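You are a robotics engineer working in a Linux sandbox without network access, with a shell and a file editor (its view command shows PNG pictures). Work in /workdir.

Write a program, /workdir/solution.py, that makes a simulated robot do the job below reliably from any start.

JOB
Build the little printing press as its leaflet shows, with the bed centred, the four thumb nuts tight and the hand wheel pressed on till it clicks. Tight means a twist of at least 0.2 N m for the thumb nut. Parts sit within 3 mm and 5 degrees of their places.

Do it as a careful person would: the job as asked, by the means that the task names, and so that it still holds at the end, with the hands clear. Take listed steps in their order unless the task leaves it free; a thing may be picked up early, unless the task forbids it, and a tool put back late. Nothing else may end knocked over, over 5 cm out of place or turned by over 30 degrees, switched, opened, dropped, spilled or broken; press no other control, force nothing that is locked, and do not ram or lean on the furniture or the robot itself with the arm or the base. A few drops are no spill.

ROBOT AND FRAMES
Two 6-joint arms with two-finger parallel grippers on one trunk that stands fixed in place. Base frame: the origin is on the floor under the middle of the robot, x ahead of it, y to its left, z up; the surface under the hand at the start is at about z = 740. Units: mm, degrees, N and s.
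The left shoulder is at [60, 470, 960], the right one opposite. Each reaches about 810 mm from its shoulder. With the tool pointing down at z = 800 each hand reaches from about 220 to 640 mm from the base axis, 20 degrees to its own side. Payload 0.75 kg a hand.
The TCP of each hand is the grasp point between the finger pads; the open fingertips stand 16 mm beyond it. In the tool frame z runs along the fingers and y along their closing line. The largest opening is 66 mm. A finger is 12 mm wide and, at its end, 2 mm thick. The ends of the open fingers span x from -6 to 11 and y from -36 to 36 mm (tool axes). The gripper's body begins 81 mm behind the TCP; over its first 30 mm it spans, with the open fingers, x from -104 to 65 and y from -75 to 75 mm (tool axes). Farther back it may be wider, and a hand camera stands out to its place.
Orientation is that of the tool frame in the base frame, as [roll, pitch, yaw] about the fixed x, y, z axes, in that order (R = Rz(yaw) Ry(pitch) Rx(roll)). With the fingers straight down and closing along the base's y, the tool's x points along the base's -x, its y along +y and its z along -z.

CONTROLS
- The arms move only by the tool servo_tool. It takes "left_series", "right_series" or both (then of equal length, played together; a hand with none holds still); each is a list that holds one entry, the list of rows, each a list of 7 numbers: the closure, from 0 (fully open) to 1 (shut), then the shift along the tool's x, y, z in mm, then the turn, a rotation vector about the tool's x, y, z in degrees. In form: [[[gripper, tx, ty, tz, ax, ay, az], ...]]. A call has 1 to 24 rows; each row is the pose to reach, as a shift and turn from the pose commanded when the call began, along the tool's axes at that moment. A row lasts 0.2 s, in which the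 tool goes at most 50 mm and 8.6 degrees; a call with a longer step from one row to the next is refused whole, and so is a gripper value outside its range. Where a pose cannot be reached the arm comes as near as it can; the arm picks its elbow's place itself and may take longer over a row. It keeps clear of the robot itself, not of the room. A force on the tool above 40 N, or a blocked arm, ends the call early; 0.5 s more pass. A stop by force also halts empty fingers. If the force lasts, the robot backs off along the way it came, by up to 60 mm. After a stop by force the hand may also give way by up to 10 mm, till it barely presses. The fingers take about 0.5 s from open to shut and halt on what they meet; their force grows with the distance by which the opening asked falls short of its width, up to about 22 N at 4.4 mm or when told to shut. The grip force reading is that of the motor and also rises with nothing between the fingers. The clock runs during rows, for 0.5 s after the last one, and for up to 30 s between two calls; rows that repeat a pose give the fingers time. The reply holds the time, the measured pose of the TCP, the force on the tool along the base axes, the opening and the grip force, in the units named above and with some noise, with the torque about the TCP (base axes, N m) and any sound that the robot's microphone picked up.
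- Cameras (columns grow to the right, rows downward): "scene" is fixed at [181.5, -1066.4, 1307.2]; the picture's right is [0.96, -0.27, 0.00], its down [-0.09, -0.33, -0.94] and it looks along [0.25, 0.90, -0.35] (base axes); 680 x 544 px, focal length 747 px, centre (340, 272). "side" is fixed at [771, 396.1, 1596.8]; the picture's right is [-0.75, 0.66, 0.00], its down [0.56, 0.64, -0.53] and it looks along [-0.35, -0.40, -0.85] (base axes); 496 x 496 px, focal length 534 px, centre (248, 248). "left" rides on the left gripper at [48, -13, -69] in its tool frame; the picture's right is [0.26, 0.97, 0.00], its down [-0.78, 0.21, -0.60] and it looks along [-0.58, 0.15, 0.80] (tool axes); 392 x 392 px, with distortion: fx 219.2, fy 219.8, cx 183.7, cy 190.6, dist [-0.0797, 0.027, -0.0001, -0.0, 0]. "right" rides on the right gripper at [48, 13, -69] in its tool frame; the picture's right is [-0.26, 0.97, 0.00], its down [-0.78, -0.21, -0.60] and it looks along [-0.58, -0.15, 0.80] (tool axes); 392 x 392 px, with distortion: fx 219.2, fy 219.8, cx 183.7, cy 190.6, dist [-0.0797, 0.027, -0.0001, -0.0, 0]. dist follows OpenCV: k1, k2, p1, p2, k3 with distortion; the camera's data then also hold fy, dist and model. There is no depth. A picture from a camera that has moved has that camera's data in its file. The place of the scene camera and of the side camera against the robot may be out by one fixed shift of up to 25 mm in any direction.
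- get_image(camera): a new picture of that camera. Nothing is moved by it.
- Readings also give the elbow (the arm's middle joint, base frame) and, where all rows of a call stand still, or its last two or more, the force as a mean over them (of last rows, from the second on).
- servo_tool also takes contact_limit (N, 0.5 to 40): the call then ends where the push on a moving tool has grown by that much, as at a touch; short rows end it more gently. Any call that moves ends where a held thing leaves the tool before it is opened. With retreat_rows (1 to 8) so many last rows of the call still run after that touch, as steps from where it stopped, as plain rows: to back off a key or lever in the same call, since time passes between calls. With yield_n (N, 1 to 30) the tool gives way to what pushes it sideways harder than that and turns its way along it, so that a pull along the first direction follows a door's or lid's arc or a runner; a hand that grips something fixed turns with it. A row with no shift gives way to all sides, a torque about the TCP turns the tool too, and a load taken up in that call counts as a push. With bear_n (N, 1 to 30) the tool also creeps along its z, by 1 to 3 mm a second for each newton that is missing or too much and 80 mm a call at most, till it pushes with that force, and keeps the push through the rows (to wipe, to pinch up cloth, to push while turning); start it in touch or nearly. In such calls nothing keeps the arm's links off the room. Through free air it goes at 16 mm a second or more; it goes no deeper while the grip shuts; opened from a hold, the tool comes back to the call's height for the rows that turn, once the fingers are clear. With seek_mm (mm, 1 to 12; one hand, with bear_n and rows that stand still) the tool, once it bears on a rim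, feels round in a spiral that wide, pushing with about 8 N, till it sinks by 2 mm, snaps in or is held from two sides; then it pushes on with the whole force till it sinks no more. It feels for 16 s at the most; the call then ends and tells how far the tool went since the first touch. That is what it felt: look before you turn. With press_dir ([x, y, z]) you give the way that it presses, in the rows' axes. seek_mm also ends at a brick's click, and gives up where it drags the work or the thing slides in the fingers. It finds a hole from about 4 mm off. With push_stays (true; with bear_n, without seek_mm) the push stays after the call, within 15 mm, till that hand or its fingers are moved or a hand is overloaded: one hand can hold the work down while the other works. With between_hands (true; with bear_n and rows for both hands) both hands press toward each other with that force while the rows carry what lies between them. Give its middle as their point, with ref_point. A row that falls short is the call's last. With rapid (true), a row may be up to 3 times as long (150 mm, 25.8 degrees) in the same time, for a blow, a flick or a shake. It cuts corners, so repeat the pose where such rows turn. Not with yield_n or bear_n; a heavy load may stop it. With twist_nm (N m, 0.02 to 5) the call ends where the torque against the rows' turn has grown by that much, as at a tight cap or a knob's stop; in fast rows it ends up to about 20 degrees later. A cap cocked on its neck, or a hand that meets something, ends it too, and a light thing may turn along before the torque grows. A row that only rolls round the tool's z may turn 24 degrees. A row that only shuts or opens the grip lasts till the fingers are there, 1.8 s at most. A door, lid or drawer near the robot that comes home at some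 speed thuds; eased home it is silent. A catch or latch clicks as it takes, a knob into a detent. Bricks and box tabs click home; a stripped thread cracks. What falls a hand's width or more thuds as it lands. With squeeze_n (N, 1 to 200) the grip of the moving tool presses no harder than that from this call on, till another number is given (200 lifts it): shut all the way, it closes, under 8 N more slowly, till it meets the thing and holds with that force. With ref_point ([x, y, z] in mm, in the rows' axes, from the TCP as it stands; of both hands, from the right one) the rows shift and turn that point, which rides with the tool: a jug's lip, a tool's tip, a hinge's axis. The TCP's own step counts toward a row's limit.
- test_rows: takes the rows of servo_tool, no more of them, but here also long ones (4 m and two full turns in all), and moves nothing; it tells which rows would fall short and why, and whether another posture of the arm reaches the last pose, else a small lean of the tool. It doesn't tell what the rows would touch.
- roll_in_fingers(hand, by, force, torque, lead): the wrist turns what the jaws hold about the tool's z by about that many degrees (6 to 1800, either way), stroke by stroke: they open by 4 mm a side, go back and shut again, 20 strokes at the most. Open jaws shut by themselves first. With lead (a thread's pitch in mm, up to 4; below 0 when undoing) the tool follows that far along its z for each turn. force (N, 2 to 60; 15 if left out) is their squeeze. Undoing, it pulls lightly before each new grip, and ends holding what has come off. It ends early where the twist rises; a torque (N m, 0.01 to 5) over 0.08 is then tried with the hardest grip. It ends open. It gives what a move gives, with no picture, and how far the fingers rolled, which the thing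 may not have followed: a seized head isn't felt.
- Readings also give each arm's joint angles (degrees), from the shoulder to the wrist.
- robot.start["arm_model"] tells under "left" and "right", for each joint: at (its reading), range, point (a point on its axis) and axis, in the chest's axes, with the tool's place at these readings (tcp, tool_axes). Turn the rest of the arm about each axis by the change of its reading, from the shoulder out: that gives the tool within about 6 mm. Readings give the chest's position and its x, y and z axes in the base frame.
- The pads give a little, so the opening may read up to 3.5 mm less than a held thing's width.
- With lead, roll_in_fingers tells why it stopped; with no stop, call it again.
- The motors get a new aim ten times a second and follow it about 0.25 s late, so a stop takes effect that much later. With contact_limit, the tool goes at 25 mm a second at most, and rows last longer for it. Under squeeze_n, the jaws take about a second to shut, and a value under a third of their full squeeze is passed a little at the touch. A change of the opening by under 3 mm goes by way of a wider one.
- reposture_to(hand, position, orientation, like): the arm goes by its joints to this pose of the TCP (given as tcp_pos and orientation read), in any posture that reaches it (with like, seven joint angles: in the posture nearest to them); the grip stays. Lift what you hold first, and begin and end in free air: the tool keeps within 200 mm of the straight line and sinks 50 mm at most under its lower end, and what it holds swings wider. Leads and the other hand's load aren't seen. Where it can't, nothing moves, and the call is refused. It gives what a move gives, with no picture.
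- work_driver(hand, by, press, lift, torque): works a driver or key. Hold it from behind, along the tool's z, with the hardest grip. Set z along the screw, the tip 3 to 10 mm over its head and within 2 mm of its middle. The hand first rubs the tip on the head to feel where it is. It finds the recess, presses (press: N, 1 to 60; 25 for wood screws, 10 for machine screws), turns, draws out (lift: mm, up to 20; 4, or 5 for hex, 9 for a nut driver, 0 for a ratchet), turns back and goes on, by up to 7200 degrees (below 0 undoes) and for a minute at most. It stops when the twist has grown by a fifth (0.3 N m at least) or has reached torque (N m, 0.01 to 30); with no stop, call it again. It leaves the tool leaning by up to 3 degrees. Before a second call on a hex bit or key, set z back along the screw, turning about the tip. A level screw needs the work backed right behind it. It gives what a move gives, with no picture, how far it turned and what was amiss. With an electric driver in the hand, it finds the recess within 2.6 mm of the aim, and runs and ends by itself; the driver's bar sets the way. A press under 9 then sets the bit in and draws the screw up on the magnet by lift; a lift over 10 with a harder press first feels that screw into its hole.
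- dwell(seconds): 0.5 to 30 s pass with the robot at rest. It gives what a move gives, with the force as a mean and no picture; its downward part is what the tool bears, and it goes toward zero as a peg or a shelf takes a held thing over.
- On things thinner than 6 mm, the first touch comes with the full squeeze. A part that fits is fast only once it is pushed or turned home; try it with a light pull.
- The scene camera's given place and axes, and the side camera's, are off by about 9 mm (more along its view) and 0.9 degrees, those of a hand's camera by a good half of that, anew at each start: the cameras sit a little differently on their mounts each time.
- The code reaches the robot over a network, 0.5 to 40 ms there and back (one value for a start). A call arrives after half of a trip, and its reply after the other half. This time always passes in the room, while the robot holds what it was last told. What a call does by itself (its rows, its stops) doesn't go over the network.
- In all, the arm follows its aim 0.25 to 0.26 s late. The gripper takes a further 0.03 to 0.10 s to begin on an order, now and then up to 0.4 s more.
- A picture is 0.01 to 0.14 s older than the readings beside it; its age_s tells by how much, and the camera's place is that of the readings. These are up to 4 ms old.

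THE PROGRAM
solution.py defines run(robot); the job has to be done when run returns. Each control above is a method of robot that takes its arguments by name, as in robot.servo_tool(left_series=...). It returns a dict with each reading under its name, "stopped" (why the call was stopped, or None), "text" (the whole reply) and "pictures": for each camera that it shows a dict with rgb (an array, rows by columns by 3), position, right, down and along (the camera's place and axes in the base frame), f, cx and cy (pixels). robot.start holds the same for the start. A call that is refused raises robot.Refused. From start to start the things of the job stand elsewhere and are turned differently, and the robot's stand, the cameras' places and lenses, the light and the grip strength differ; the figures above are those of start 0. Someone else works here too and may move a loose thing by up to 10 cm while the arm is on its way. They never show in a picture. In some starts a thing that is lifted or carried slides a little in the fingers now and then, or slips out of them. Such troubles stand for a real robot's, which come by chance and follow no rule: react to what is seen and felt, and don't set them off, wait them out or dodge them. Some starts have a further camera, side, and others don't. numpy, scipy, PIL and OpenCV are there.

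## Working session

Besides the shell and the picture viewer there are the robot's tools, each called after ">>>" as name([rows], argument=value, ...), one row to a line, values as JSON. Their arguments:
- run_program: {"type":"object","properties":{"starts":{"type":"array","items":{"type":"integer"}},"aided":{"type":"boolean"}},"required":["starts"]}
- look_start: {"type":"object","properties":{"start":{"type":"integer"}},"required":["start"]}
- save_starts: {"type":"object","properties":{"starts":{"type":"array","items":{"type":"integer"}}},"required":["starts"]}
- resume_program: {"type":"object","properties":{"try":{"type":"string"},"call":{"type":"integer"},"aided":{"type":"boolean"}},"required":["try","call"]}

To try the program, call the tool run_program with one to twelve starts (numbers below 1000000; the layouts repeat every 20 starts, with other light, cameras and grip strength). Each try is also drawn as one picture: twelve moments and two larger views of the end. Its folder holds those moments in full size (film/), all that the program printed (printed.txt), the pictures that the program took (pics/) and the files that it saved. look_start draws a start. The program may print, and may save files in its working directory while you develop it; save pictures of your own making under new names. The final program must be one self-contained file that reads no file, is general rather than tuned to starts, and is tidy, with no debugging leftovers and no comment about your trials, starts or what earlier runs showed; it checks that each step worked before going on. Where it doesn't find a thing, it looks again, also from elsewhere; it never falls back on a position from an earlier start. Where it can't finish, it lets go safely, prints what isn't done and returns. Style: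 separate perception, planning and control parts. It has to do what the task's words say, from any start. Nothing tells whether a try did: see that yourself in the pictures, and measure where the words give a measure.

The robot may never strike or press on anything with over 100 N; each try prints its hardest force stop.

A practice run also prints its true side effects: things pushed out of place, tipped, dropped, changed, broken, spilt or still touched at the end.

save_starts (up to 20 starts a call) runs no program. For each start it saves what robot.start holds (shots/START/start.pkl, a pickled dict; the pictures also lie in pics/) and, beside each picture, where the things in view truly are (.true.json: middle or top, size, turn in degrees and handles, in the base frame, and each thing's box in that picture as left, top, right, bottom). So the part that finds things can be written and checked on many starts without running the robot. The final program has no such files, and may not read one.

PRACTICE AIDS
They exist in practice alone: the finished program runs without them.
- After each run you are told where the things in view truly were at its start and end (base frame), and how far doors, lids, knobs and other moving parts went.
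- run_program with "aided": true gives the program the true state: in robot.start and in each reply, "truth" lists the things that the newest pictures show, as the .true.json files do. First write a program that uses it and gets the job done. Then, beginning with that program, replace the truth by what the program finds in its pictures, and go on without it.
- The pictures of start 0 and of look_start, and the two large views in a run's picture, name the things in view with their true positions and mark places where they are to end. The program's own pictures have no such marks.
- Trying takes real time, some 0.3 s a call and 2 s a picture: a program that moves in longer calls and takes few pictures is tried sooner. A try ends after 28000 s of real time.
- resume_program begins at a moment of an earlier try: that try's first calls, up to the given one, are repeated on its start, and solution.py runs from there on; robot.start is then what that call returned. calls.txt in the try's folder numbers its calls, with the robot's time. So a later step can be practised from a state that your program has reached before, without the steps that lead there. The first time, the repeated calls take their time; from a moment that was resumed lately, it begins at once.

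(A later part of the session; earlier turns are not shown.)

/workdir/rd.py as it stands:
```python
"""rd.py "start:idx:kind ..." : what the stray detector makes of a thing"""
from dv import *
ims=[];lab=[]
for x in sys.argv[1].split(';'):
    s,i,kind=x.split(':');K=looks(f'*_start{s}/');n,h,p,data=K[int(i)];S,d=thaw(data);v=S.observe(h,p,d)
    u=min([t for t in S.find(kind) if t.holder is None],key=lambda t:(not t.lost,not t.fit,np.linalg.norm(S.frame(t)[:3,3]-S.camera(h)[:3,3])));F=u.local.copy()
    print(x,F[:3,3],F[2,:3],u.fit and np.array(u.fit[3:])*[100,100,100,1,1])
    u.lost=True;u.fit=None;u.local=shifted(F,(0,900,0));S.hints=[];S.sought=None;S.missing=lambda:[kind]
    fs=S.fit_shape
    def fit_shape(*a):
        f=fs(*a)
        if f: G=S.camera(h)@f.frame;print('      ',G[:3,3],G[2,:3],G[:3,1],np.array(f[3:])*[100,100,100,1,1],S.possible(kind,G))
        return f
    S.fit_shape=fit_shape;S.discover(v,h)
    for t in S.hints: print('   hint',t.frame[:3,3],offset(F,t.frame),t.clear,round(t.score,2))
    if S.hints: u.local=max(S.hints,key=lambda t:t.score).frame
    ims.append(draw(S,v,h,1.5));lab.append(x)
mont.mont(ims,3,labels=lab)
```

>>> run_program(starts=[126,127,128,129,130,131,132,133,134,135,136,137])

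```text
start 126: the program ran to its end; ended at 1112 s after 804 calls; force stops 0; side effects: none; picture: runs/029_start126/film.png
truly, at the start (base frame, mm): press base middle [561.0, 49.0, 801.0], turned -96.0 degrees; black saddle block middle [417.0, 79.0, 752.0], turned -76.0 degrees; white spacer block middle [318.0, 146.0, 762.0], turned -92.0 degrees; red clamp block middle [353.0, 256.0, 751.0], turned -117.0 degrees; bed rest middle [338.0, 321.0, 763.0], turned 4.0 degrees; black saddle block middle [424.0, -81.0, 752.0], turned -100.0 degrees; white spacer block middle [317.0, -29.0, 762.0], turned -50.0 degrees; red clamp block middle [372.0, -180.0, 751.0], turned -118.0 degrees; bed rest middle [499.0, -291.0, 763.0], turned 3.0 degrees; black roller middle [614.0, -150.0, 762.0], turned 180.0 degrees; silver roller middle [678.0, -171.0, 762.0], turned 180.0 degrees; press bed middle [637.0, 289.0, 746.0], turned -18.0 degrees; thumb nut middle [537.0, 194.0, 747.0], turned 85.0 degrees; thumb nut middle [465.0, 240.0, 747.0], turned 72.0 degrees; thumb nut middle [538.0, -96.0, 747.0], turned 109.0 degrees; thumb nut middle [452.0, -159.0, 747.0], turned 96.0 degrees
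truly, at the end (base frame, mm): press base middle [316.0, 11.0, 801.0], turned -100.0 degrees; black saddle block middle [327.0, 70.0, 767.0], turned -100.0 degrees; white spacer block middle [327.0, 70.0, 801.0], turned -100.0 degrees; red clamp block middle [326.0, 71.0, 835.0], turned -100.0 degrees; bed rest middle [373.0, 1.0, 778.0], turned 80.0 degrees; black saddle block middle [305.0, -48.0, 767.0], turned -100.0 degrees; white spacer block middle [306.0, -47.0, 801.0], turned -100.0 degrees; red clamp block middle [305.0, -48.0, 835.0], turned -100.0 degrees; bed rest middle [259.0, 22.0, 778.0], turned 79.0 degrees; black roller middle [316.0, 11.0, 779.0], turned -10.0 degrees; silver roller middle [320.0, 31.0, 824.0], turned -10.0 degrees; press bed middle [314.0, 11.0, 801.0], turned 80.0 degrees; thumb nut middle [537.0, 194.0, 747.0], turned 85.0 degrees; thumb nut middle [354.0, 65.0, 853.0], turned 36.0 degrees; thumb nut middle [538.0, -96.0, 747.0], turned 109.0 degrees; thumb nut middle [452.0, -159.0, 747.0], turned 96.0 degrees
from 7
D bed [557 259 884]; D silver roller [573 -54 835]; D clamp [342 -90 890]; D nut [472 241 841]; D wheel [ 352 -126  891]; GAVE UP 15 the wheel lies the other way round
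clock 1112.0 real 1500

start 127: the program ran to its end; ended at 1534 s after 1077 calls; force stops 0; side effects: none; picture: runs/029_start127/film.png
truly, at the start (base frame, mm): press base middle [544.0, 55.0, 801.0], turned -92.0 degrees; black saddle block middle [366.0, 67.0, 752.0], turned -100.0 degrees; white spacer block middle [409.0, 255.0, 762.0], turned -91.0 degrees; red clamp block middle [335.0, 162.0, 751.0], turned -121.0 degrees; bed rest middle [347.0, 370.0, 763.0], turned 17.0 degrees; black saddle block middle [491.0, -72.0, 752.0], turned -66.0 degrees; white spacer block middle [347.0, -15.0, 762.0], turned -62.0 degrees; red clamp block middle [391.0, -83.0, 751.0], turned -75.0 degrees; bed rest middle [390.0, -254.0, 763.0], turned -29.0 degrees; black roller middle [614.0, -150.0, 762.0], turned 180.0 degrees; silver roller middle [678.0, -171.0, 762.0], turned 180.0 degrees; press bed middle [648.0, 274.0, 746.0], turned 19.0 degrees; thumb nut middle [540.0, 168.0, 747.0], turned 90.0 degrees; thumb nut middle [552.0, 268.0, 747.0], turned 108.0 degrees; thumb nut middle [563.0, -63.0, 747.0], turned 91.0 degrees; thumb nut middle [516.0, -148.0, 747.0], turned 107.0 degrees
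truly, at the end (base frame, mm): press base middle [327.0, 11.0, 801.0], turned -98.0 degrees; black saddle block middle [335.0, 70.0, 767.0], turned -98.0 degrees; white spacer block middle [335.0, 71.0, 801.0], turned -98.0 degrees; red clamp block middle [336.0, 70.0, 835.0], turned -99.0 degrees; bed rest middle [384.0, 2.0, 778.0], turned 82.0 degrees; black saddle block middle [318.0, -49.0, 767.0], turned -98.0 degrees; white spacer block middle [318.0, -49.0, 801.0], turned -98.0 degrees; red clamp block middle [318.0, -49.0, 835.0], turned -98.0 degrees; bed rest middle [270.0, 18.0, 778.0], turned 82.0 degrees; black roller middle [327.0, 11.0, 779.0], turned -8.0 degrees; silver roller middle [324.0, -9.0, 824.0], turned 172.0 degrees; press bed middle [322.0, 10.0, 801.0], turned 82.0 degrees; thumb nut middle [540.0, 168.0, 747.0], turned 90.0 degrees; thumb nut middle [363.0, 66.0, 853.0], turned 66.0 degrees; thumb nut middle [433.0, -175.0, 747.0], turned -50.0 degrees; thumb nut middle [516.0, -148.0, 747.0], turned 107.0 degrees
from 0
D saddle [247 277 790]; D black roller [401  -7 882]; D rest [442 196 868]; D spacer [417 263 800]; D spacer [ 274 -227  801]; D bed [431  54 886]; D silver roller [439   1 880]; D clamp [342  90 897]; D clamp [280 -96 892]; D nut [457 133 873]; D wheel [ 310 -124  904]; GAVE UP 15 the wheel lies the other way round
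clock 1533.9 real 1958

start 128: the program ran to its end; ended at 1051 s after 801 calls; force stops 0; side effects: none; picture: runs/029_start128/film.png
truly, at the start (base frame, mm): press base middle [481.0, 50.0, 801.0], turned -77.0 degrees; black saddle block middle [402.0, 188.0, 752.0], turned -77.0 degrees; white spacer block middle [325.0, 111.0, 762.0], turned -104.0 degrees; red clamp block middle [431.0, 297.0, 751.0], turned -90.0 degrees; bed rest middle [429.0, 356.0, 763.0], turned 28.0 degrees; black saddle block middle [444.0, -82.0, 752.0], turned -75.0 degrees; white spacer block middle [420.0, -152.0, 762.0], turned -94.0 degrees; red clamp block middle [436.0, -228.0, 751.0], turned -78.0 degrees; bed rest middle [455.0, -308.0, 763.0], turned 5.0 degrees; black roller middle [614.0, -150.0, 762.0], turned 180.0 degrees; silver roller middle [678.0, -171.0, 762.0], turned 180.0 degrees; press bed middle [669.0, 212.0, 746.0], turned -5.0 degrees; thumb nut middle [586.0, 191.0, 747.0], turned 72.0 degrees; thumb nut middle [495.0, 246.0, 747.0], turned 99.0 degrees; thumb nut middle [538.0, -97.0, 747.0], turned 93.0 degrees; thumb nut middle [497.0, -142.0, 747.0], turned 87.0 degrees
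truly, at the end (base frame, mm): press base middle [332.0, 11.0, 801.0], turned -99.0 degrees; black saddle block middle [341.0, 70.0, 767.0], turned -99.0 degrees; white spacer block middle [341.0, 71.0, 801.0], turned -99.0 degrees; red clamp block middle [342.0, 70.0, 835.0], turned -99.0 degrees; bed rest middle [389.0, 1.0, 778.0], turned 81.0 degrees; black saddle block middle [322.0, -48.0, 767.0], turned -99.0 degrees; white spacer block middle [322.0, -49.0, 801.0], turned -99.0 degrees; red clamp block middle [322.0, -49.0, 835.0], turned -99.0 degrees; bed rest middle [274.0, 20.0, 778.0], turned 81.0 degrees; black roller middle [332.0, 10.0, 779.0], turned -9.0 degrees; silver roller middle [328.0, -8.0, 824.0], turned 171.0 degrees; press bed middle [333.0, 10.0, 801.0], turned 81.0 degrees; thumb nut middle [369.0, 66.0, 853.0], turned 34.0 degrees; thumb nut middle [352.0, 188.0, 747.0], turned 80.0 degrees; thumb nut middle [538.0, -99.0, 747.0], turned 77.0 degrees; thumb nut middle [497.0, -142.0, 747.0], turned 87.0 degrees
from 0
D saddle [ 279 -228  790]; D black roller [496 -60 857]; D rest [427 358 800]; D rest [ 449 -308  800]; D spacer [259 235 800]; D spacer [ 413 -151  850]; D bed [573 254 780]; D silver roller [ 608 -100  815]; D nut [275 230 785]; D wheel [ 406 -141  872]; BUILT
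clock 1051.0 real 1454

start 129: the program ran to its end; ended at 1157 s after 881 calls; force stops 0; side effects: none; picture: runs/029_start129/film.png
truly, at the start (base frame, mm): press base middle [572.0, 52.0, 801.0], turned -91.0 degrees; black saddle block middle [412.0, 48.0, 752.0], turned -61.0 degrees; white spacer block middle [470.0, 240.0, 762.0], turned -63.0 degrees; red clamp block middle [363.0, 207.0, 751.0], turned -102.0 degrees; bed rest middle [508.0, 383.0, 763.0], turned 20.0 degrees; black saddle block middle [449.0, -91.0, 752.0], turned -105.0 degrees; white spacer block middle [387.0, -25.0, 762.0], turned -98.0 degrees; red clamp block middle [331.0, -108.0, 751.0], turned -118.0 degrees; bed rest middle [359.0, -245.0, 763.0], turned -11.0 degrees; black roller middle [614.0, -150.0, 762.0], turned -180.0 degrees; silver roller middle [678.0, -170.0, 762.0], turned 180.0 degrees; press bed middle [645.0, 269.0, 746.0], turned -27.0 degrees; thumb nut middle [451.0, 134.0, 747.0], turned 85.0 degrees; thumb nut middle [546.0, 293.0, 747.0], turned 97.0 degrees; thumb nut middle [540.0, -104.0, 747.0], turned 92.0 degrees; thumb nut middle [546.0, -161.0, 747.0], turned 86.0 degrees
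truly, at the end (base frame, mm): press base middle [327.0, 5.0, 801.0], turned -101.0 degrees; black saddle block middle [339.0, 63.0, 767.0], turned -101.0 degrees; white spacer block middle [338.0, 64.0, 801.0], turned -101.0 degrees; red clamp block middle [338.0, 63.0, 835.0], turned -101.0 degrees; bed rest middle [384.0, -6.0, 778.0], turned 79.0 degrees; black saddle block middle [316.0, -54.0, 767.0], turned -101.0 degrees; white spacer block middle [316.0, -54.0, 801.0], turned -101.0 degrees; red clamp block middle [315.0, -55.0, 835.0], turned -101.0 degrees; bed rest middle [270.0, 16.0, 778.0], turned 80.0 degrees; black roller middle [327.0, 5.0, 779.0], turned -11.0 degrees; silver roller middle [323.0, -15.0, 824.0], turned 169.0 degrees; press bed middle [329.0, 4.0, 801.0], turned 79.0 degrees; thumb nut middle [366.0, 59.0, 853.0], turned 65.0 degrees; thumb nut middle [246.0, 227.0, 747.0], turned 49.0 degrees; thumb nut middle [540.0, -104.0, 747.0], turned 92.0 degrees; thumb nut middle [491.0, -145.0, 747.0], turned 89.0 degrees
from 0
D black roller [ 616 -142  791]; D rest [ 362 -160  904]; D rest [ 365 -200  799]; D nut [436 241 815]; D bed [583 304 778]; D bed [566 274 882]; D silver roller [ 685 -139  790]; D clamp [340  78 893]; D nut [359 236 863]; D wheel [ 433 -144  863]; BUILT
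clock 1156.8 real 1559

start 130: the program ran to its end; ended at 1068 s after 833 calls; force stops 0; side effects: none; picture: runs/029_start130/film.png
truly, at the start (base frame, mm): press base middle [574.0, 39.0, 801.0], turned -79.0 degrees; black saddle block middle [434.0, 170.0, 752.0], turned -93.0 degrees; white spacer block middle [413.0, 252.0, 762.0], turned -96.0 degrees; red clamp block middle [407.0, 297.0, 751.0], turned -96.0 degrees; bed rest middle [378.0, 354.0, 763.0], turned -10.0 degrees; black saddle block middle [468.0, -103.0, 752.0], turned -86.0 degrees; white spacer block middle [358.0, -75.0, 762.0], turned -110.0 degrees; red clamp block middle [401.0, -227.0, 751.0], turned -65.0 degrees; bed rest middle [508.0, -293.0, 763.0], turned -3.0 degrees; black roller middle [614.0, -150.0, 762.0], turned 180.0 degrees; silver roller middle [678.0, -171.0, 762.0], turned 180.0 degrees; press bed middle [630.0, 293.0, 746.0], turned 7.0 degrees; thumb nut middle [417.0, 67.0, 747.0], turned 91.0 degrees; thumb nut middle [553.0, 204.0, 747.0], turned 118.0 degrees; thumb nut middle [563.0, -92.0, 747.0], turned 107.0 degrees; thumb nut middle [437.0, -150.0, 747.0], turned 79.0 degrees
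truly, at the end (base frame, mm): press base middle [325.0, 11.0, 801.0], turned -99.0 degrees; black saddle block middle [334.0, 71.0, 767.0], turned -99.0 degrees; white spacer block middle [333.0, 71.0, 801.0], turned -99.0 degrees; red clamp block middle [334.0, 71.0, 835.0], turned -99.0 degrees; bed rest middle [381.0, 2.0, 778.0], turned 81.0 degrees; black saddle block middle [316.0, -48.0, 767.0], turned -98.0 degrees; white spacer block middle [315.0, -48.0, 801.0], turned -98.0 degrees; red clamp block middle [315.0, -48.0, 835.0], turned -98.0 degrees; bed rest middle [268.0, 20.0, 778.0], turned 81.0 degrees; black roller middle [325.0, 12.0, 779.0], turned -8.0 degrees; silver roller middle [321.0, -8.0, 824.0], turned 171.0 degrees; press bed middle [324.0, 10.0, 801.0], turned 81.0 degrees; thumb nut middle [300.0, 181.0, 747.0], turned 86.0 degrees; thumb nut middle [361.0, 66.0, 853.0], turned 63.0 degrees; thumb nut middle [563.0, -92.0, 747.0], turned 107.0 degrees; thumb nut middle [436.0, -150.0, 747.0], turned 79.0 degrees
from 5
D rest [ 514 -290  796]; D spacer [346  78 903]; D bed [637 299 776]; D silver roller [437   5 884]; D clamp [369 123 882]; D clamp [ 408 -221  789]; D nut [335 134 883]; D wheel [ 411 -134  874]; BUILT
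clock 1067.8 real 1475

start 131: the program ran to its end; ended at 1272 s after 783 calls; force stops 0; side effects: none; picture: runs/029_start131/film.png
truly, at the start (base frame, mm): press base middle [571.0, 45.0, 801.0], turned -77.0 degrees; black saddle block middle [430.0, 204.0, 752.0], turned -83.0 degrees; white spacer block middle [357.0, 142.0, 762.0], turned -104.0 degrees; red clamp block middle [409.0, 288.0, 751.0], turned -116.0 degrees; bed rest middle [469.0, 408.0, 763.0], turned -29.0 degrees; black saddle block middle [365.0, 10.0, 752.0], turned -71.0 degrees; white spacer block middle [383.0, -143.0, 762.0], turned -121.0 degrees; red clamp block middle [511.0, -177.0, 751.0], turned -82.0 degrees; bed rest middle [472.0, -293.0, 763.0], turned -16.0 degrees; black roller middle [614.0, -150.0, 762.0], turned 180.0 degrees; silver roller middle [678.0, -171.0, 762.0], turned 180.0 degrees; press bed middle [650.0, 256.0, 746.0], turned -5.0 degrees; thumb nut middle [502.0, 226.0, 747.0], turned 96.0 degrees; thumb nut middle [554.0, 260.0, 747.0], turned 113.0 degrees; thumb nut middle [558.0, -87.0, 747.0], turned 70.0 degrees; thumb nut middle [503.0, -129.0, 747.0], turned 96.0 degrees
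truly, at the end (base frame, mm): press base middle [328.0, 16.0, 801.0], turned -101.0 degrees; black saddle block middle [339.0, 75.0, 767.0], turned -101.0 degrees; white spacer block middle [340.0, 75.0, 801.0], turned 79.0 degrees; red clamp block middle [409.0, 288.0, 751.0], turned -116.0 degrees; bed rest middle [385.0, 5.0, 778.0], turned 79.0 degrees; black saddle block middle [317.0, -43.0, 767.0], turned -100.0 degrees; white spacer block middle [318.0, -44.0, 801.0], turned -101.0 degrees; red clamp block middle [511.0, -177.0, 751.0], turned -82.0 degrees; bed rest middle [271.0, 26.0, 778.0], turned 79.0 degrees; black roller middle [329.0, 16.0, 779.0], turned 170.0 degrees; silver roller middle [678.0, -171.0, 762.0], turned 180.0 degrees; press bed middle [456.0, -10.0, 776.0], turned -101.0 degrees; thumb nut middle [289.0, 329.0, 747.0], turned 103.0 degrees; thumb nut middle [275.0, 237.0, 747.0], turned 83.0 degrees; thumb nut middle [558.0, -87.0, 747.0], turned 70.0 degrees; thumb nut middle [503.0, -129.0, 747.0], turned 96.0 degrees
from 0
D black roller [426 -25 873]; D rest [471 402 798]; D spacer [285 213 886]; D spacer [ 384 -149  800]; D bed [334  14 892]; GAVE UP 7 a bed is not to be found
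clock 1271.8 real 1362

start 132: the program ran to its end; ended at 1086 s after 913 calls; force stops 0; side effects: none; picture: runs/029_start132/film.png
truly, at the start (base frame, mm): press base middle [571.0, 43.0, 801.0], turned -82.0 degrees; black saddle block middle [453.0, 175.0, 752.0], turned -88.0 degrees; white spacer block middle [475.0, 238.0, 762.0], turned -80.0 degrees; red clamp block middle [370.0, 222.0, 751.0], turned -76.0 degrees; bed rest middle [564.0, 401.0, 763.0], turned 3.0 degrees; black saddle block middle [497.0, -142.0, 752.0], turned -91.0 degrees; white spacer block middle [331.0, -89.0, 762.0], turned -114.0 degrees; red clamp block middle [460.0, -191.0, 751.0], turned -102.0 degrees; bed rest middle [376.0, -262.0, 763.0], turned -31.0 degrees; black roller middle [614.0, -150.0, 762.0], turned 180.0 degrees; silver roller middle [678.0, -171.0, 762.0], turned 180.0 degrees; press bed middle [645.0, 282.0, 746.0], turned -12.0 degrees; thumb nut middle [424.0, 130.0, 747.0], turned 92.0 degrees; thumb nut middle [548.0, 193.0, 747.0], turned 91.0 degrees; thumb nut middle [530.0, -83.0, 747.0], turned 99.0 degrees; thumb nut middle [430.0, -20.0, 747.0], turned 122.0 degrees
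truly, at the end (base frame, mm): press base middle [327.0, 14.0, 801.0], turned -100.0 degrees; black saddle block middle [337.0, 73.0, 767.0], turned -101.0 degrees; white spacer block middle [337.0, 74.0, 801.0], turned -101.0 degrees; red clamp block middle [337.0, 74.0, 835.0], turned -101.0 degrees; bed rest middle [384.0, 4.0, 778.0], turned 80.0 degrees; black saddle block middle [316.0, -45.0, 767.0], turned -100.0 degrees; white spacer block middle [316.0, -45.0, 801.0], turned -100.0 degrees; red clamp block middle [315.0, -45.0, 835.0], turned -100.0 degrees; bed rest middle [269.0, 24.0, 778.0], turned 80.0 degrees; black roller middle [327.0, 14.0, 779.0], turned -10.0 degrees; silver roller middle [323.0, -5.0, 824.0], turned 170.0 degrees; press bed middle [325.0, 15.0, 801.0], turned 80.0 degrees; thumb nut middle [260.0, 235.0, 747.0], turned 126.0 degrees; thumb nut middle [365.0, 68.0, 853.0], turned 32.0 degrees; thumb nut middle [337.0, -166.0, 747.0], turned 122.0 degrees; thumb nut middle [293.0, -315.0, 747.0], turned 107.0 degrees
from 9
D nut [303 309 784]; D wheel [ 307 -121  906]; BUILT
clock 1085.7 real 1486

start 133: the program ran to its end; ended at 992 s after 711 calls; force stops 0; side effects: none; picture: runs/029_start133/film.png
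truly, at the start (base frame, mm): press base middle [560.0, 50.0, 801.0], turned -90.0 degrees; black saddle block middle [481.0, 237.0, 752.0], turned -60.0 degrees; white spacer block middle [377.0, 124.0, 762.0], turned -67.0 degrees; red clamp block middle [442.0, 297.0, 751.0], turned -81.0 degrees; bed rest middle [399.0, 371.0, 763.0], turned 34.0 degrees; black saddle block middle [434.0, -82.0, 752.0], turned -81.0 degrees; white spacer block middle [324.0, -49.0, 762.0], turned -96.0 degrees; red clamp block middle [433.0, -239.0, 751.0], turned -111.0 degrees; bed rest middle [551.0, -311.0, 763.0], turned -21.0 degrees; black roller middle [614.0, -150.0, 762.0], turned 180.0 degrees; silver roller middle [678.0, -171.0, 762.0], turned 180.0 degrees; press bed middle [622.0, 269.0, 746.0], turned 9.0 degrees; thumb nut middle [530.0, 173.0, 747.0], turned 81.0 degrees; thumb nut middle [550.0, 262.0, 747.0], turned 92.0 degrees; thumb nut middle [563.0, -85.0, 747.0], turned 73.0 degrees; thumb nut middle [480.0, -142.0, 747.0], turned 70.0 degrees
truly, at the end (base frame, mm): press base middle [330.0, 12.0, 801.0], turned -100.0 degrees; black saddle block middle [341.0, 72.0, 767.0], turned -100.0 degrees; white spacer block middle [341.0, 71.0, 801.0], turned -100.0 degrees; red clamp block middle [341.0, 71.0, 835.0], turned -100.0 degrees; bed rest middle [387.0, 2.0, 778.0], turned 80.0 degrees; black saddle block middle [320.0, -47.0, 767.0], turned -100.0 degrees; white spacer block middle [320.0, -47.0, 801.0], turned -100.0 degrees; red clamp block middle [320.0, -47.0, 835.0], turned -100.0 degrees; bed rest middle [274.0, 22.0, 778.0], turned 80.0 degrees; black roller middle [331.0, 13.0, 779.0], turned -10.0 degrees; silver roller middle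 [328.0, -7.0, 824.0], turned 170.0 degrees; press bed middle [330.0, 12.0, 801.0], turned 80.0 degrees; thumb nut middle [530.0, 173.0, 747.0], turned 81.0 degrees; thumb nut middle [368.0, 66.0, 853.0], turned 127.0 degrees; thumb nut middle [563.0, -85.0, 747.0], turned 73.0 degrees; thumb nut middle [480.0, -142.0, 747.0], turned 70.0 degrees
from 9
D clamp [443 299 788]; D clamp [ 432 -239  786]; D clamp [ 431 -240  844]; D nut [367  71 891]; D wheel [ 552 -230  809]; BUILT
clock 992.5 real 1470

start 134: the program ran to its end; ended at 840 s after 638 calls; force stops 0; side effects: none; picture: runs/029_start134/film.png
truly, at the start (base frame, mm): press base middle [549.0, 64.0, 801.0], turned -82.0 degrees; black saddle block middle [399.0, 119.0, 752.0], turned -90.0 degrees; white spacer block middle [426.0, 261.0, 762.0], turned -84.0 degrees; red clamp block middle [449.0, 196.0, 751.0], turned -86.0 degrees; bed rest middle [472.0, 394.0, 763.0], turned 8.0 degrees; black saddle block middle [460.0, -71.0, 752.0], turned -78.0 degrees; white spacer block middle [348.0, -37.0, 762.0], turned -120.0 degrees; red clamp block middle [442.0, -221.0, 751.0], turned -99.0 degrees; bed rest middle [448.0, -142.0, 763.0], turned -10.0 degrees; black roller middle [614.0, -150.0, 762.0], turned 180.0 degrees; silver roller middle [678.0, -171.0, 762.0], turned 180.0 degrees; press bed middle [655.0, 263.0, 746.0], turned -5.0 degrees; thumb nut middle [562.0, 200.0, 747.0], turned 98.0 degrees; thumb nut middle [570.0, 270.0, 747.0], turned 108.0 degrees; thumb nut middle [534.0, -91.0, 747.0], turned 99.0 degrees; thumb nut middle [532.0, -183.0, 747.0], turned 65.0 degrees
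truly, at the end (base frame, mm): press base middle [323.0, 3.0, 801.0], turned -102.0 degrees; black saddle block middle [335.0, 62.0, 767.0], turned -101.0 degrees; white spacer block middle [335.0, 62.0, 801.0], turned -102.0 degrees; red clamp block middle [335.0, 62.0, 835.0], turned -102.0 degrees; bed rest middle [380.0, -8.0, 778.0], turned 78.0 degrees; black saddle block middle [311.0, -56.0, 767.0], turned -102.0 degrees; white spacer block middle [311.0, -55.0, 801.0], turned -101.0 degrees; red clamp block middle [311.0, -55.0, 835.0], turned -102.0 degrees; bed rest middle [266.0, 15.0, 778.0], turned 79.0 degrees; black roller middle [324.0, 4.0, 779.0], turned -11.0 degrees; silver roller middle [319.0, -16.0, 824.0], turned 169.0 degrees; press bed middle [324.0, 3.0, 801.0], turned -101.0 degrees; thumb nut middle [363.0, 56.0, 853.0], turned 61.0 degrees; thumb nut middle [336.0, 164.0, 747.0], turned 89.0 degrees; thumb nut middle [534.0, -91.0, 747.0], turned 99.0 degrees; thumb nut middle [532.0, -183.0, 747.0], turned 65.0 degrees
from 9
D clamp [ 444 -211  869]; D nut [275 233 785]; D wheel [ 486 -166  843]; BUILT
clock 840.3 real 1114

start 135: the program ran to its end; ended at 1178 s after 895 calls; force stops 0; side effects: none; picture: runs/029_start135/film.png
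truly, at the start (base frame, mm): press base middle [544.0, 56.0, 801.0], turned -80.0 degrees; black saddle block middle [386.0, 80.0, 752.0], turned -91.0 degrees; white spacer block middle [326.0, 152.0, 762.0], turned -58.0 degrees; red clamp block middle [388.0, 242.0, 751.0], turned -113.0 degrees; bed rest middle [466.0, 376.0, 763.0], turned -16.0 degrees; black saddle block middle [391.0, -14.0, 752.0], turned -118.0 degrees; white spacer block middle [430.0, -129.0, 762.0], turned -99.0 degrees; red clamp block middle [451.0, -220.0, 751.0], turned -111.0 degrees; bed rest middle [394.0, -291.0, 763.0], turned -16.0 degrees; black roller middle [614.0, -150.0, 762.0], turned 180.0 degrees; silver roller middle [678.0, -171.0, 762.0], turned 180.0 degrees; press bed middle [657.0, 247.0, 746.0], turned -8.0 degrees; thumb nut middle [532.0, 188.0, 747.0], turned 87.0 degrees; thumb nut middle [491.0, 237.0, 747.0], turned 120.0 degrees; thumb nut middle [528.0, -69.0, 747.0], turned 79.0 degrees; thumb nut middle [559.0, -183.0, 747.0], turned 78.0 degrees
truly, at the end (base frame, mm): press base middle [316.0, 0.0, 801.0], turned -103.0 degrees; black saddle block middle [329.0, 58.0, 767.0], turned -103.0 degrees; white spacer block middle [330.0, 58.0, 801.0], turned -103.0 degrees; red clamp block middle [329.0, 58.0, 835.0], turned -104.0 degrees; bed rest middle [372.0, -13.0, 778.0], turned 77.0 degrees; black saddle block middle [302.0, -59.0, 767.0], turned -103.0 degrees; white spacer block middle [302.0, -59.0, 801.0], turned -103.0 degrees; red clamp block middle [302.0, -58.0, 835.0], turned -103.0 degrees; bed rest middle [259.0, 13.0, 778.0], turned 77.0 degrees; black roller middle [316.0, 0.0, 779.0], turned -13.0 degrees; silver roller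 middle [311.0, -19.0, 824.0], turned 166.0 degrees; press bed middle [316.0, 0.0, 801.0], turned 77.0 degrees; thumb nut middle [265.0, 222.0, 747.0], turned 69.0 degrees; thumb nut middle [357.0, 52.0, 853.0], turned 66.0 degrees; thumb nut middle [293.0, -331.0, 747.0], turned -137.0 degrees; thumb nut middle [559.0, -183.0, 747.0], turned 78.0 degrees
from 0
D black roller [ 628 -139  794]; D rest [478 115 867]; D spacer [299 158 899]; D spacer [ 439 -119  796]; D spacer [388 -83 905]; D bed [578 296 779]; D silver roller [550 -37 848]; D clamp [397 256 871]; D clamp [383 158 878]; D clamp [ 455 -198  894]; D nut [291 324 784]; D wheel [ 435 -141  866]; BUILT
clock 1177.6 real 1581

start 136: the program ran to its end; ended at 1251 s after 914 calls; force stops 0; side effects: none; picture: runs/029_start136/film.png
truly, at the start (base frame, mm): press base middle [533.0, 50.0, 801.0], turned -77.0 degrees; black saddle block middle [355.0, 100.0, 752.0], turned -60.0 degrees; white spacer block middle [328.0, 185.0, 762.0], turned -55.0 degrees; red clamp block middle [419.0, 312.0, 751.0], turned -69.0 degrees; bed rest middle [442.0, 244.0, 763.0], turned 36.0 degrees; black saddle block middle [438.0, -130.0, 752.0], turned -66.0 degrees; white spacer block middle [345.0, -31.0, 762.0], turned -86.0 degrees; red clamp block middle [414.0, -210.0, 751.0], turned -103.0 degrees; bed rest middle [478.0, -312.0, 763.0], turned 10.0 degrees; black roller middle [614.0, -150.0, 762.0], turned 180.0 degrees; silver roller middle [678.0, -171.0, 762.0], turned 180.0 degrees; press bed middle [621.0, 259.0, 746.0], turned 1.0 degrees; thumb nut middle [533.0, 177.0, 747.0], turned 81.0 degrees; thumb nut middle [554.0, 244.0, 747.0], turned 71.0 degrees; thumb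 nut middle [535.0, -87.0, 747.0], turned 95.0 degrees; thumb nut middle [555.0, -157.0, 747.0], turned 99.0 degrees
truly, at the end (base frame, mm): press base middle [323.0, 12.0, 801.0], turned -103.0 degrees; black saddle block middle [337.0, 70.0, 767.0], turned 77.0 degrees; white spacer block middle [336.0, 71.0, 801.0], turned -103.0 degrees; red clamp block middle [337.0, 70.0, 835.0], turned -103.0 degrees; bed rest middle [380.0, -1.0, 778.0], turned 78.0 degrees; black saddle block middle [309.0, -46.0, 767.0], turned -103.0 degrees; white spacer block middle [309.0, -46.0, 801.0], turned -103.0 degrees; red clamp block middle [309.0, -46.0, 835.0], turned 77.0 degrees; bed rest middle [266.0, 25.0, 778.0], turned 77.0 degrees; black roller middle [322.0, 11.0, 779.0], turned -13.0 degrees; silver roller middle [318.0, -7.0, 824.0], turned -13.0 degrees; press bed middle [322.0, 13.0, 801.0], turned 77.0 degrees; thumb nut middle [533.0, 177.0, 747.0], turned 81.0 degrees; thumb nut middle [363.0, 64.0, 853.0], turned 29.0 degrees; thumb nut middle [528.0, -88.0, 747.0], turned 95.0 degrees; thumb nut middle [539.0, -158.0, 747.0], turned 103.0 degrees
from 0
D black roller [ 622 -153  794]; D rest [ 460 -210  897]; D spacer [335 186 859]; D spacer [ 276 -230  801]; D bed [623 259 855]; D silver roller [546 -47 841]; D clamp [359  96 888]; D clamp [358  99 887]; D clamp [ 385 -138  886]; D nut [543 220 844]; D wheel [ 464 -159  856]; BUILT
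clock 1251.1 real 1682

start 137: the program ran to its end; ended at 1057 s after 795 calls; force stops 0; side effects: none; picture: runs/029_start137/film.png
truly, at the start (base frame, mm): press base middle [498.0, 53.0, 801.0], turned -78.0 degrees; black saddle block middle [436.0, 174.0, 752.0], turned -91.0 degrees; white spacer block middle [332.0, 166.0, 762.0], turned -94.0 degrees; red clamp block middle [508.0, 345.0, 751.0], turned -64.0 degrees; bed rest middle [357.0, 293.0, 763.0], turned 19.0 degrees; black saddle block middle [458.0, -80.0, 752.0], turned -84.0 degrees; white spacer block middle [476.0, -139.0, 762.0], turned -105.0 degrees; red clamp block middle [387.0, -204.0, 751.0], turned -62.0 degrees; bed rest middle [390.0, -266.0, 763.0], turned 5.0 degrees; black roller middle [614.0, -150.0, 762.0], turned -180.0 degrees; silver roller middle [678.0, -170.0, 762.0], turned 180.0 degrees; press bed middle [653.0, 286.0, 746.0], turned -5.0 degrees; thumb nut middle [484.0, 229.0, 747.0], turned 64.0 degrees; thumb nut middle [633.0, 157.0, 747.0], turned 90.0 degrees; thumb nut middle [531.0, -77.0, 747.0], turned 84.0 degrees; thumb nut middle [553.0, -146.0, 747.0], turned 81.0 degrees
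truly, at the end (base frame, mm): press base middle [322.0, 10.0, 801.0], turned -99.0 degrees; black saddle block middle [331.0, 70.0, 767.0], turned -99.0 degrees; white spacer block middle [332.0, 70.0, 801.0], turned -99.0 degrees; red clamp block middle [332.0, 69.0, 835.0], turned -99.0 degrees; bed rest middle [379.0, 1.0, 778.0], turned 81.0 degrees; black saddle block middle [313.0, -49.0, 767.0], turned -98.0 degrees; white spacer block middle [313.0, -49.0, 801.0], turned -99.0 degrees; red clamp block middle [312.0, -49.0, 835.0], turned -99.0 degrees; bed rest middle [265.0, 19.0, 778.0], turned 81.0 degrees; black roller middle [322.0, 10.0, 779.0], turned -9.0 degrees; silver roller middle [319.0, -9.0, 824.0], turned -9.0 degrees; press bed middle [322.0, 9.0, 801.0], turned 81.0 degrees; thumb nut middle [359.0, 65.0, 853.0], turned 19.0 degrees; thumb nut middle [633.0, 157.0, 747.0], turned 90.0 degrees; thumb nut middle [531.0, -77.0, 747.0], turned 84.0 degrees; thumb nut middle [552.0, -146.0, 747.0], turned 80.0 degrees
from 0
D saddle [ 295 -139  882]; D black roller [401  -8 879]; D rest [420 114 867]; D rest [ 382 -161  903]; D spacer [392 -80 902]; D bed [579 312 782]; D silver roller [540 -44 844]; D clamp [328  89 895]; D clamp [ 360 -127  887]; D nut [488 232 781]; D wheel [ 326 -122  900]; BUILT
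clock 1057.4 real 1444
```

```bash
cd /workdir && cp -r src src_029; grep -v 'slide\|stroke' runs/029_start126/notes.txt | sed -n '/== 7 bed/,/== 8 silver/p;/== 11 nut/,$p' | cut -c1-150; echo; grep -v 'slide\|stroke' runs/029_start127/notes.txt | sed -n '/== 6 spacer/,/== 10 clamp/p;/== 11 nut/,$p' | cut -c1-150
```

```text
== 7 bed call 393 clock 512.5 real 626
pick right silver roller [ 688.1 -145.7  760.4] tilt 34 32 34.6 532.4
ARMED silver roller {'in': 'sweep', 'share': 0.29217844585060326}
TROUBLE let go on purpose 536.0 
DROPPED silver roller [572.6 -53.8 835.2]
pick right silver roller [619.5 -81.  758.9] tilt 32 32 31.4 580.8
peck silver roller [0. 0.] [ 0.1  0.1  8.8 -0.2 -0.1  0.1]
seated silver roller [-0.7  0.4  0.3  0.  -0.3  0.1] [90.  40.  83.7] 606.1
== 8 silver roller call 442 clock 606.1 real 744
== 11 nut call 631 clock 857.8 real 1164
pick right wheel [ 562.4 -226.1  773.5] tilt 6 54 53.4 871.4
ARMED wheel {'in': 'sweep', 'share': 0.6051930104207015}
TROUBLE let go on purpose 875.7 
DROPPED wheel [ 351.7 -126.2  890.6]
TROUBLE the wheel lies the other way round 889.1 
pick right wheel [ 379.8 -182.8  745.2] tilt 41 54 54.7 900.9
peck wheel [0. 0.] [ 0.3  0.  17.6  0.6 -0.4  0.4]
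   press 3 [-5.  -8.3 -4.1 -0.8  1.1 -0.4] [-0.9, -2.2, -7.4] None
   press 5 [-15.  -14.5 -13.7  -1.3   3.   -0.3] [0.7, -1.3, -7.5] None
   pressed [-14.8 -14.4 -14.3  -1.    3.2  -0.3] False
seated wheel [-0.  0. -3.  0.  0.  0.] None 925.8
seated wheel [-0.  0. -3.  0. -0.  0.] None 930.1
seated wheel [-0.  0. -3.  0.  0.  0.] None 934.3
seated wheel [-0.  0. -3.  0.  0.  0.] None 940.5
TROUBLE the wheel does not sit at its place 940.5 
TROUBLE the wheel is not where it was 947.1 
pick right wheel [ 291.7 -125.1  751.1] tilt 42 54 54.1 968.0
peck wheel [0. 0.] [-0.2 -0.1 16.1  0.4  0.   0.1]
   press 3 [-4.  -6.1 -3.9 -0.5  1.3 -0.6] [-0.9, -0.3, -4.7] None
   press 5 [-14.5  -9.4 -14.1  -0.6   3.4  -0.8] [4.0, 1.6, -6.7] None
   pressed [-14.1 -10.3 -14.3  -0.6   4.1  -1. ] False
seated wheel [-0.  0. -3.  0.  0. -0.] None 993.6
seated wheel [-0.  0. -3.  0.  0.  0.] None 997.8
seated wheel [-0.  0. -3.  0.  0.  0.] None 1002.2
seated wheel [-0.  0. -3.  0.  0.  0.] None 1008.4
TROUBLE the wheel does not sit at its place 1008.4 
TROUBLE the wheel is not where it was 1015.0 
TROUBLE the wheel lies the other way round 1033.4 
pick right wheel [294.2 -73.3 767.4] tilt 16 54 53.4 1050.8
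peck wheel [0. 0.] [ 0.1  0.  16.7  0.1  0.9  0.1]
   press 3 [-0.1 -0.4 -1.   0.1  0.7  0.1] [-2.8, -2.5, -2.6] None
   press 5 [ -7.6  -5.6 -11.3   0.3   3.2   0.1] [1.3, 2.9, -7.4] None
   pressed [ -7.5  -5.  -10.7   0.2   3.1   0.4] False
seated wheel [-0.  0. -3.  0.  0. -0.] None 1070.0
seated wheel [-0.  0. -3.  0.  0. -0.] None 1072.8
seated wheel [-0.  0. -3.  0.  0. -0.] None 1077.1
seated wheel [-0.  0. -3.  0.  0. -0.] None 1083.3
TROUBLE the wheel does not sit at its place 1083.3 
TROUBLE the wheel is not where it was 1090.0 
TROUBLE the wheel lies the other way round 1103.9 

== 6 spacer call 485 clock 684.6 real 807
TROUBLE the bed is no longer where it was 694.3 
pick left bed [628.9 231.  745.4] tilt 24 58 57.3 717.9
ARMED bed {'in': 'sweep', 'share': 0.6806679286910506}
TROUBLE let go on purpose 723.5 
DROPPED bed [431.4  54.  886.4]
pick left bed [471.7  82.3 745.3] tilt 0 58 57.5 738.8
peck bed [0. 0.] [-0.5 -0.6  6.   0.3  0.6 -0. ]
seated bed [ 0.6 -0.5 -0.2  0.1  0.1 -0.2] [100.   71.7  80.6] 755.4
== 7 bed call 537 clock 755.4 real 903
pick right silver roller [ 688.1 -141.2  759.9] tilt 34 32 30.8 772.1
ARMED silver roller {'in': 'sweep', 'share': 0.567278353758733}
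TROUBLE let go on purpose 776.6 
DROPPED silver roller [439.3   0.5 879.6]
pick right silver roller [426.1   0.8 755.1] tilt 43 32 30.9 848.0
peck silver roller [0. 0.] [ 0.3  0.1  8.9  0.  -0.1  0. ]
peck silver roller [0. 0.] [ 0.  -0.1  8.9  0.2 -0.3  0. ]
peck silver roller [0. 0.] [ 0.1 -0.9  7.5  0.1 -0.4  0.3]
peck silver roller [0. 0.] [-0.3  0.8  7.  -0.4  0.1 -0.2]
peck silver roller [-0.  0.] [-0.6 -0.3  9.7 -0.  -0.5  0.1]
peck silver roller [-0. -0.] [-0.1 -0.   9.6  0.3 -0.2  0.3]
seated silver roller [-1.4  0.1  0.5  0.  -0.4  0. ] [82.9 33.9 86.4] 908.3
== 8 silver roller call 633 clock 908.3 real 1126
pick left clamp [320.9 219.  750.8] tilt 0 20 19.3 922.0
ARMED clamp {'in': 'sweep', 'share': 0.7944847279173277}
TROUBLE let go on purpose 928.6 
DROPPED clamp [341.9  90.1 896.8]
pick left clamp [362.9 128.3 751.2] tilt 32 20 19.3 954.8
pick left clamp [349.8 216.  779.8] tilt 48 20 19.0 987.6
pick left clamp [349.7 218.6 751.2] tilt 0 20 19.1 1011.2
peck clamp [-0.2 -0.3] [-0.7 -0.3 39.3  0.1  0.5 -0. ]
peck clamp [-0.2 -0.3] [-0.5 -0.3 40.9  0.3  0.4 -0.1]
seated clamp [-0.2 -0.1  0.6 -0.1  0.   0.1] [98.3 69.  58.9] 1046.3
== 9 clamp call 731 clock 1046.3 real 1314
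TROUBLE the fingers do not get down about the clamp 1057.0 
pick right clamp [ 245.7 -153.2  751.1] tilt 1 20 19.2 1068.0
ARMED clamp {'in': 'sweep', 'share': 0.5082159232184541}
TROUBLE let go on purpose 1072.9 
DROPPED clamp [280.3 -95.7 892.4]
TROUBLE the fingers do not get down about the clamp 1092.5 
pick right clamp [ 266.1 -115.   750.8] tilt 16 20 19.4 1101.9
peck clamp [-0.2 -0. ] [-0.4 -0.3 41.2 -0.2 -0.2  0. ]
seated clamp [-0.2  0.2  0.2 -0.1 -0.2  0.1] [97.3 79.7 52.5] 1121.6
== 10 clamp call 790 clock 1121.6 real 1429
== 11 nut call 931 clock 1303.5 real 1689
pick right wheel [ 563.1 -222.1  772.8] tilt 6 54 53.7 1318.8
ARMED wheel {'in': 'sweep', 'share': 0.7608122177471615}
TROUBLE let go on purpose 1323.3 
DROPPED wheel [ 309.9 -124.4  904. ]
TROUBLE the fingers cannot get at the wheel 1333.0 
TROUBLE the wheel is no longer where it was 1356.7 
pick right wheel [ 312.7 -154.   745.3] tilt 32 54 54.6 1368.9
peck wheel [0. 0.] [-1.2  0.9 15.8  0.6  0.9  0.1]
   press 3 [ 7.8  3.6  6.7  0.6 -0.5 -0.4] [-2.8, -8.1, 3.7] None
   press 5 [ 7.3  3.8  6.4  0.9 -0.3 -0.6] [-4.6, -10.0, -6.8] None
   press 7 [ 5.8  4.5  5.4  1.2  0.1 -0.7] [-1.4, -10.3, -8.2] None
   press 8.5 [ 2.5  4.9  2.7  1.7  1.1 -1.1] [-4.6, -11.5, -7.5] None
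   press 10 [-0.2  5.   0.3  2.3  2.  -1.2] [-2.2, -11.9, -8.1] None
   press 12 [-5.   7.  -3.6  3.3  3.4 -1.4] [-2.0, -11.6, -12.5] None
   pressed [ 0.6  5.8  2.5  3.   2.5 -1.3] False
seated wheel [ 0.  -0.   2.5  0.  -0.  -0. ] None 1398.3
seated wheel [ 0.  -0.   2.5  0.  -0.  -0. ] None 1402.8
seated wheel [ 0.  -0.   2.5  0.   0.  -0. ] None 1407.0
seated wheel [ 0.  -0.   2.5  0.  -0.  -0. ] None 1413.0
TROUBLE the wheel does not sit at its place 1413.0 
TROUBLE the wheel is not where it was 1419.5 
TROUBLE the wheel lies the other way round 1431.3 
pick right wheel [ 303.9 -216.9  745.6] tilt 42 54 54.2 1445.1
peck wheel [0. 0.] [ 0.5 -0.4 17.1  0.   0.5 -0.4]
   press 3 [ 5.3  1.3  6.6  0.5 -0.4 -0.3] [-3.8, -11.6, 0.9] None
   press 5 [ 3.9  1.8  5.7  1.1  0.1 -0.8] [-4.6, -14.1, -4.9] None
   press 7 [ 1.6  3.9  4.   2.2  0.9 -1.3] [-2.2, -13.5, -2.8] None
   press 8.5 [-0.1  5.5  2.8  3.   1.5 -1.8] [-3.8, -17.1, -3.3] None
   press 10 [-3.4  8.8  0.8  4.3  2.7 -2.5] [-3.4, -17.1, -3.8] None
   press 12 [-7.9 11.2 -2.5  5.7  4.3 -3.3] [-2.9, -17.6, -6.4] None
   pressed [-4.7  3.1  6.4  7.5  6.7 -2.7] False
seated wheel [ 0.  -0.   6.4  0.  -0.  -0. ] None 1473.2
seated wheel [ 0.  -0.   6.4  0.  -0.  -0. ] None 1477.4
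seated wheel [ 0.  -0.   6.4  0.  -0.  -0. ] None 1481.5
seated wheel [ 0.  -0.   6.4  0.   0.  -0. ] None 1487.5
TROUBLE the wheel does not sit at its place 1487.5 
TROUBLE the wheel is not where it was 1494.4 
TROUBLE the fingers cannot get at the wheel 1502.6 
TROUBLE the wheel lies the other way round 1528.2 
```

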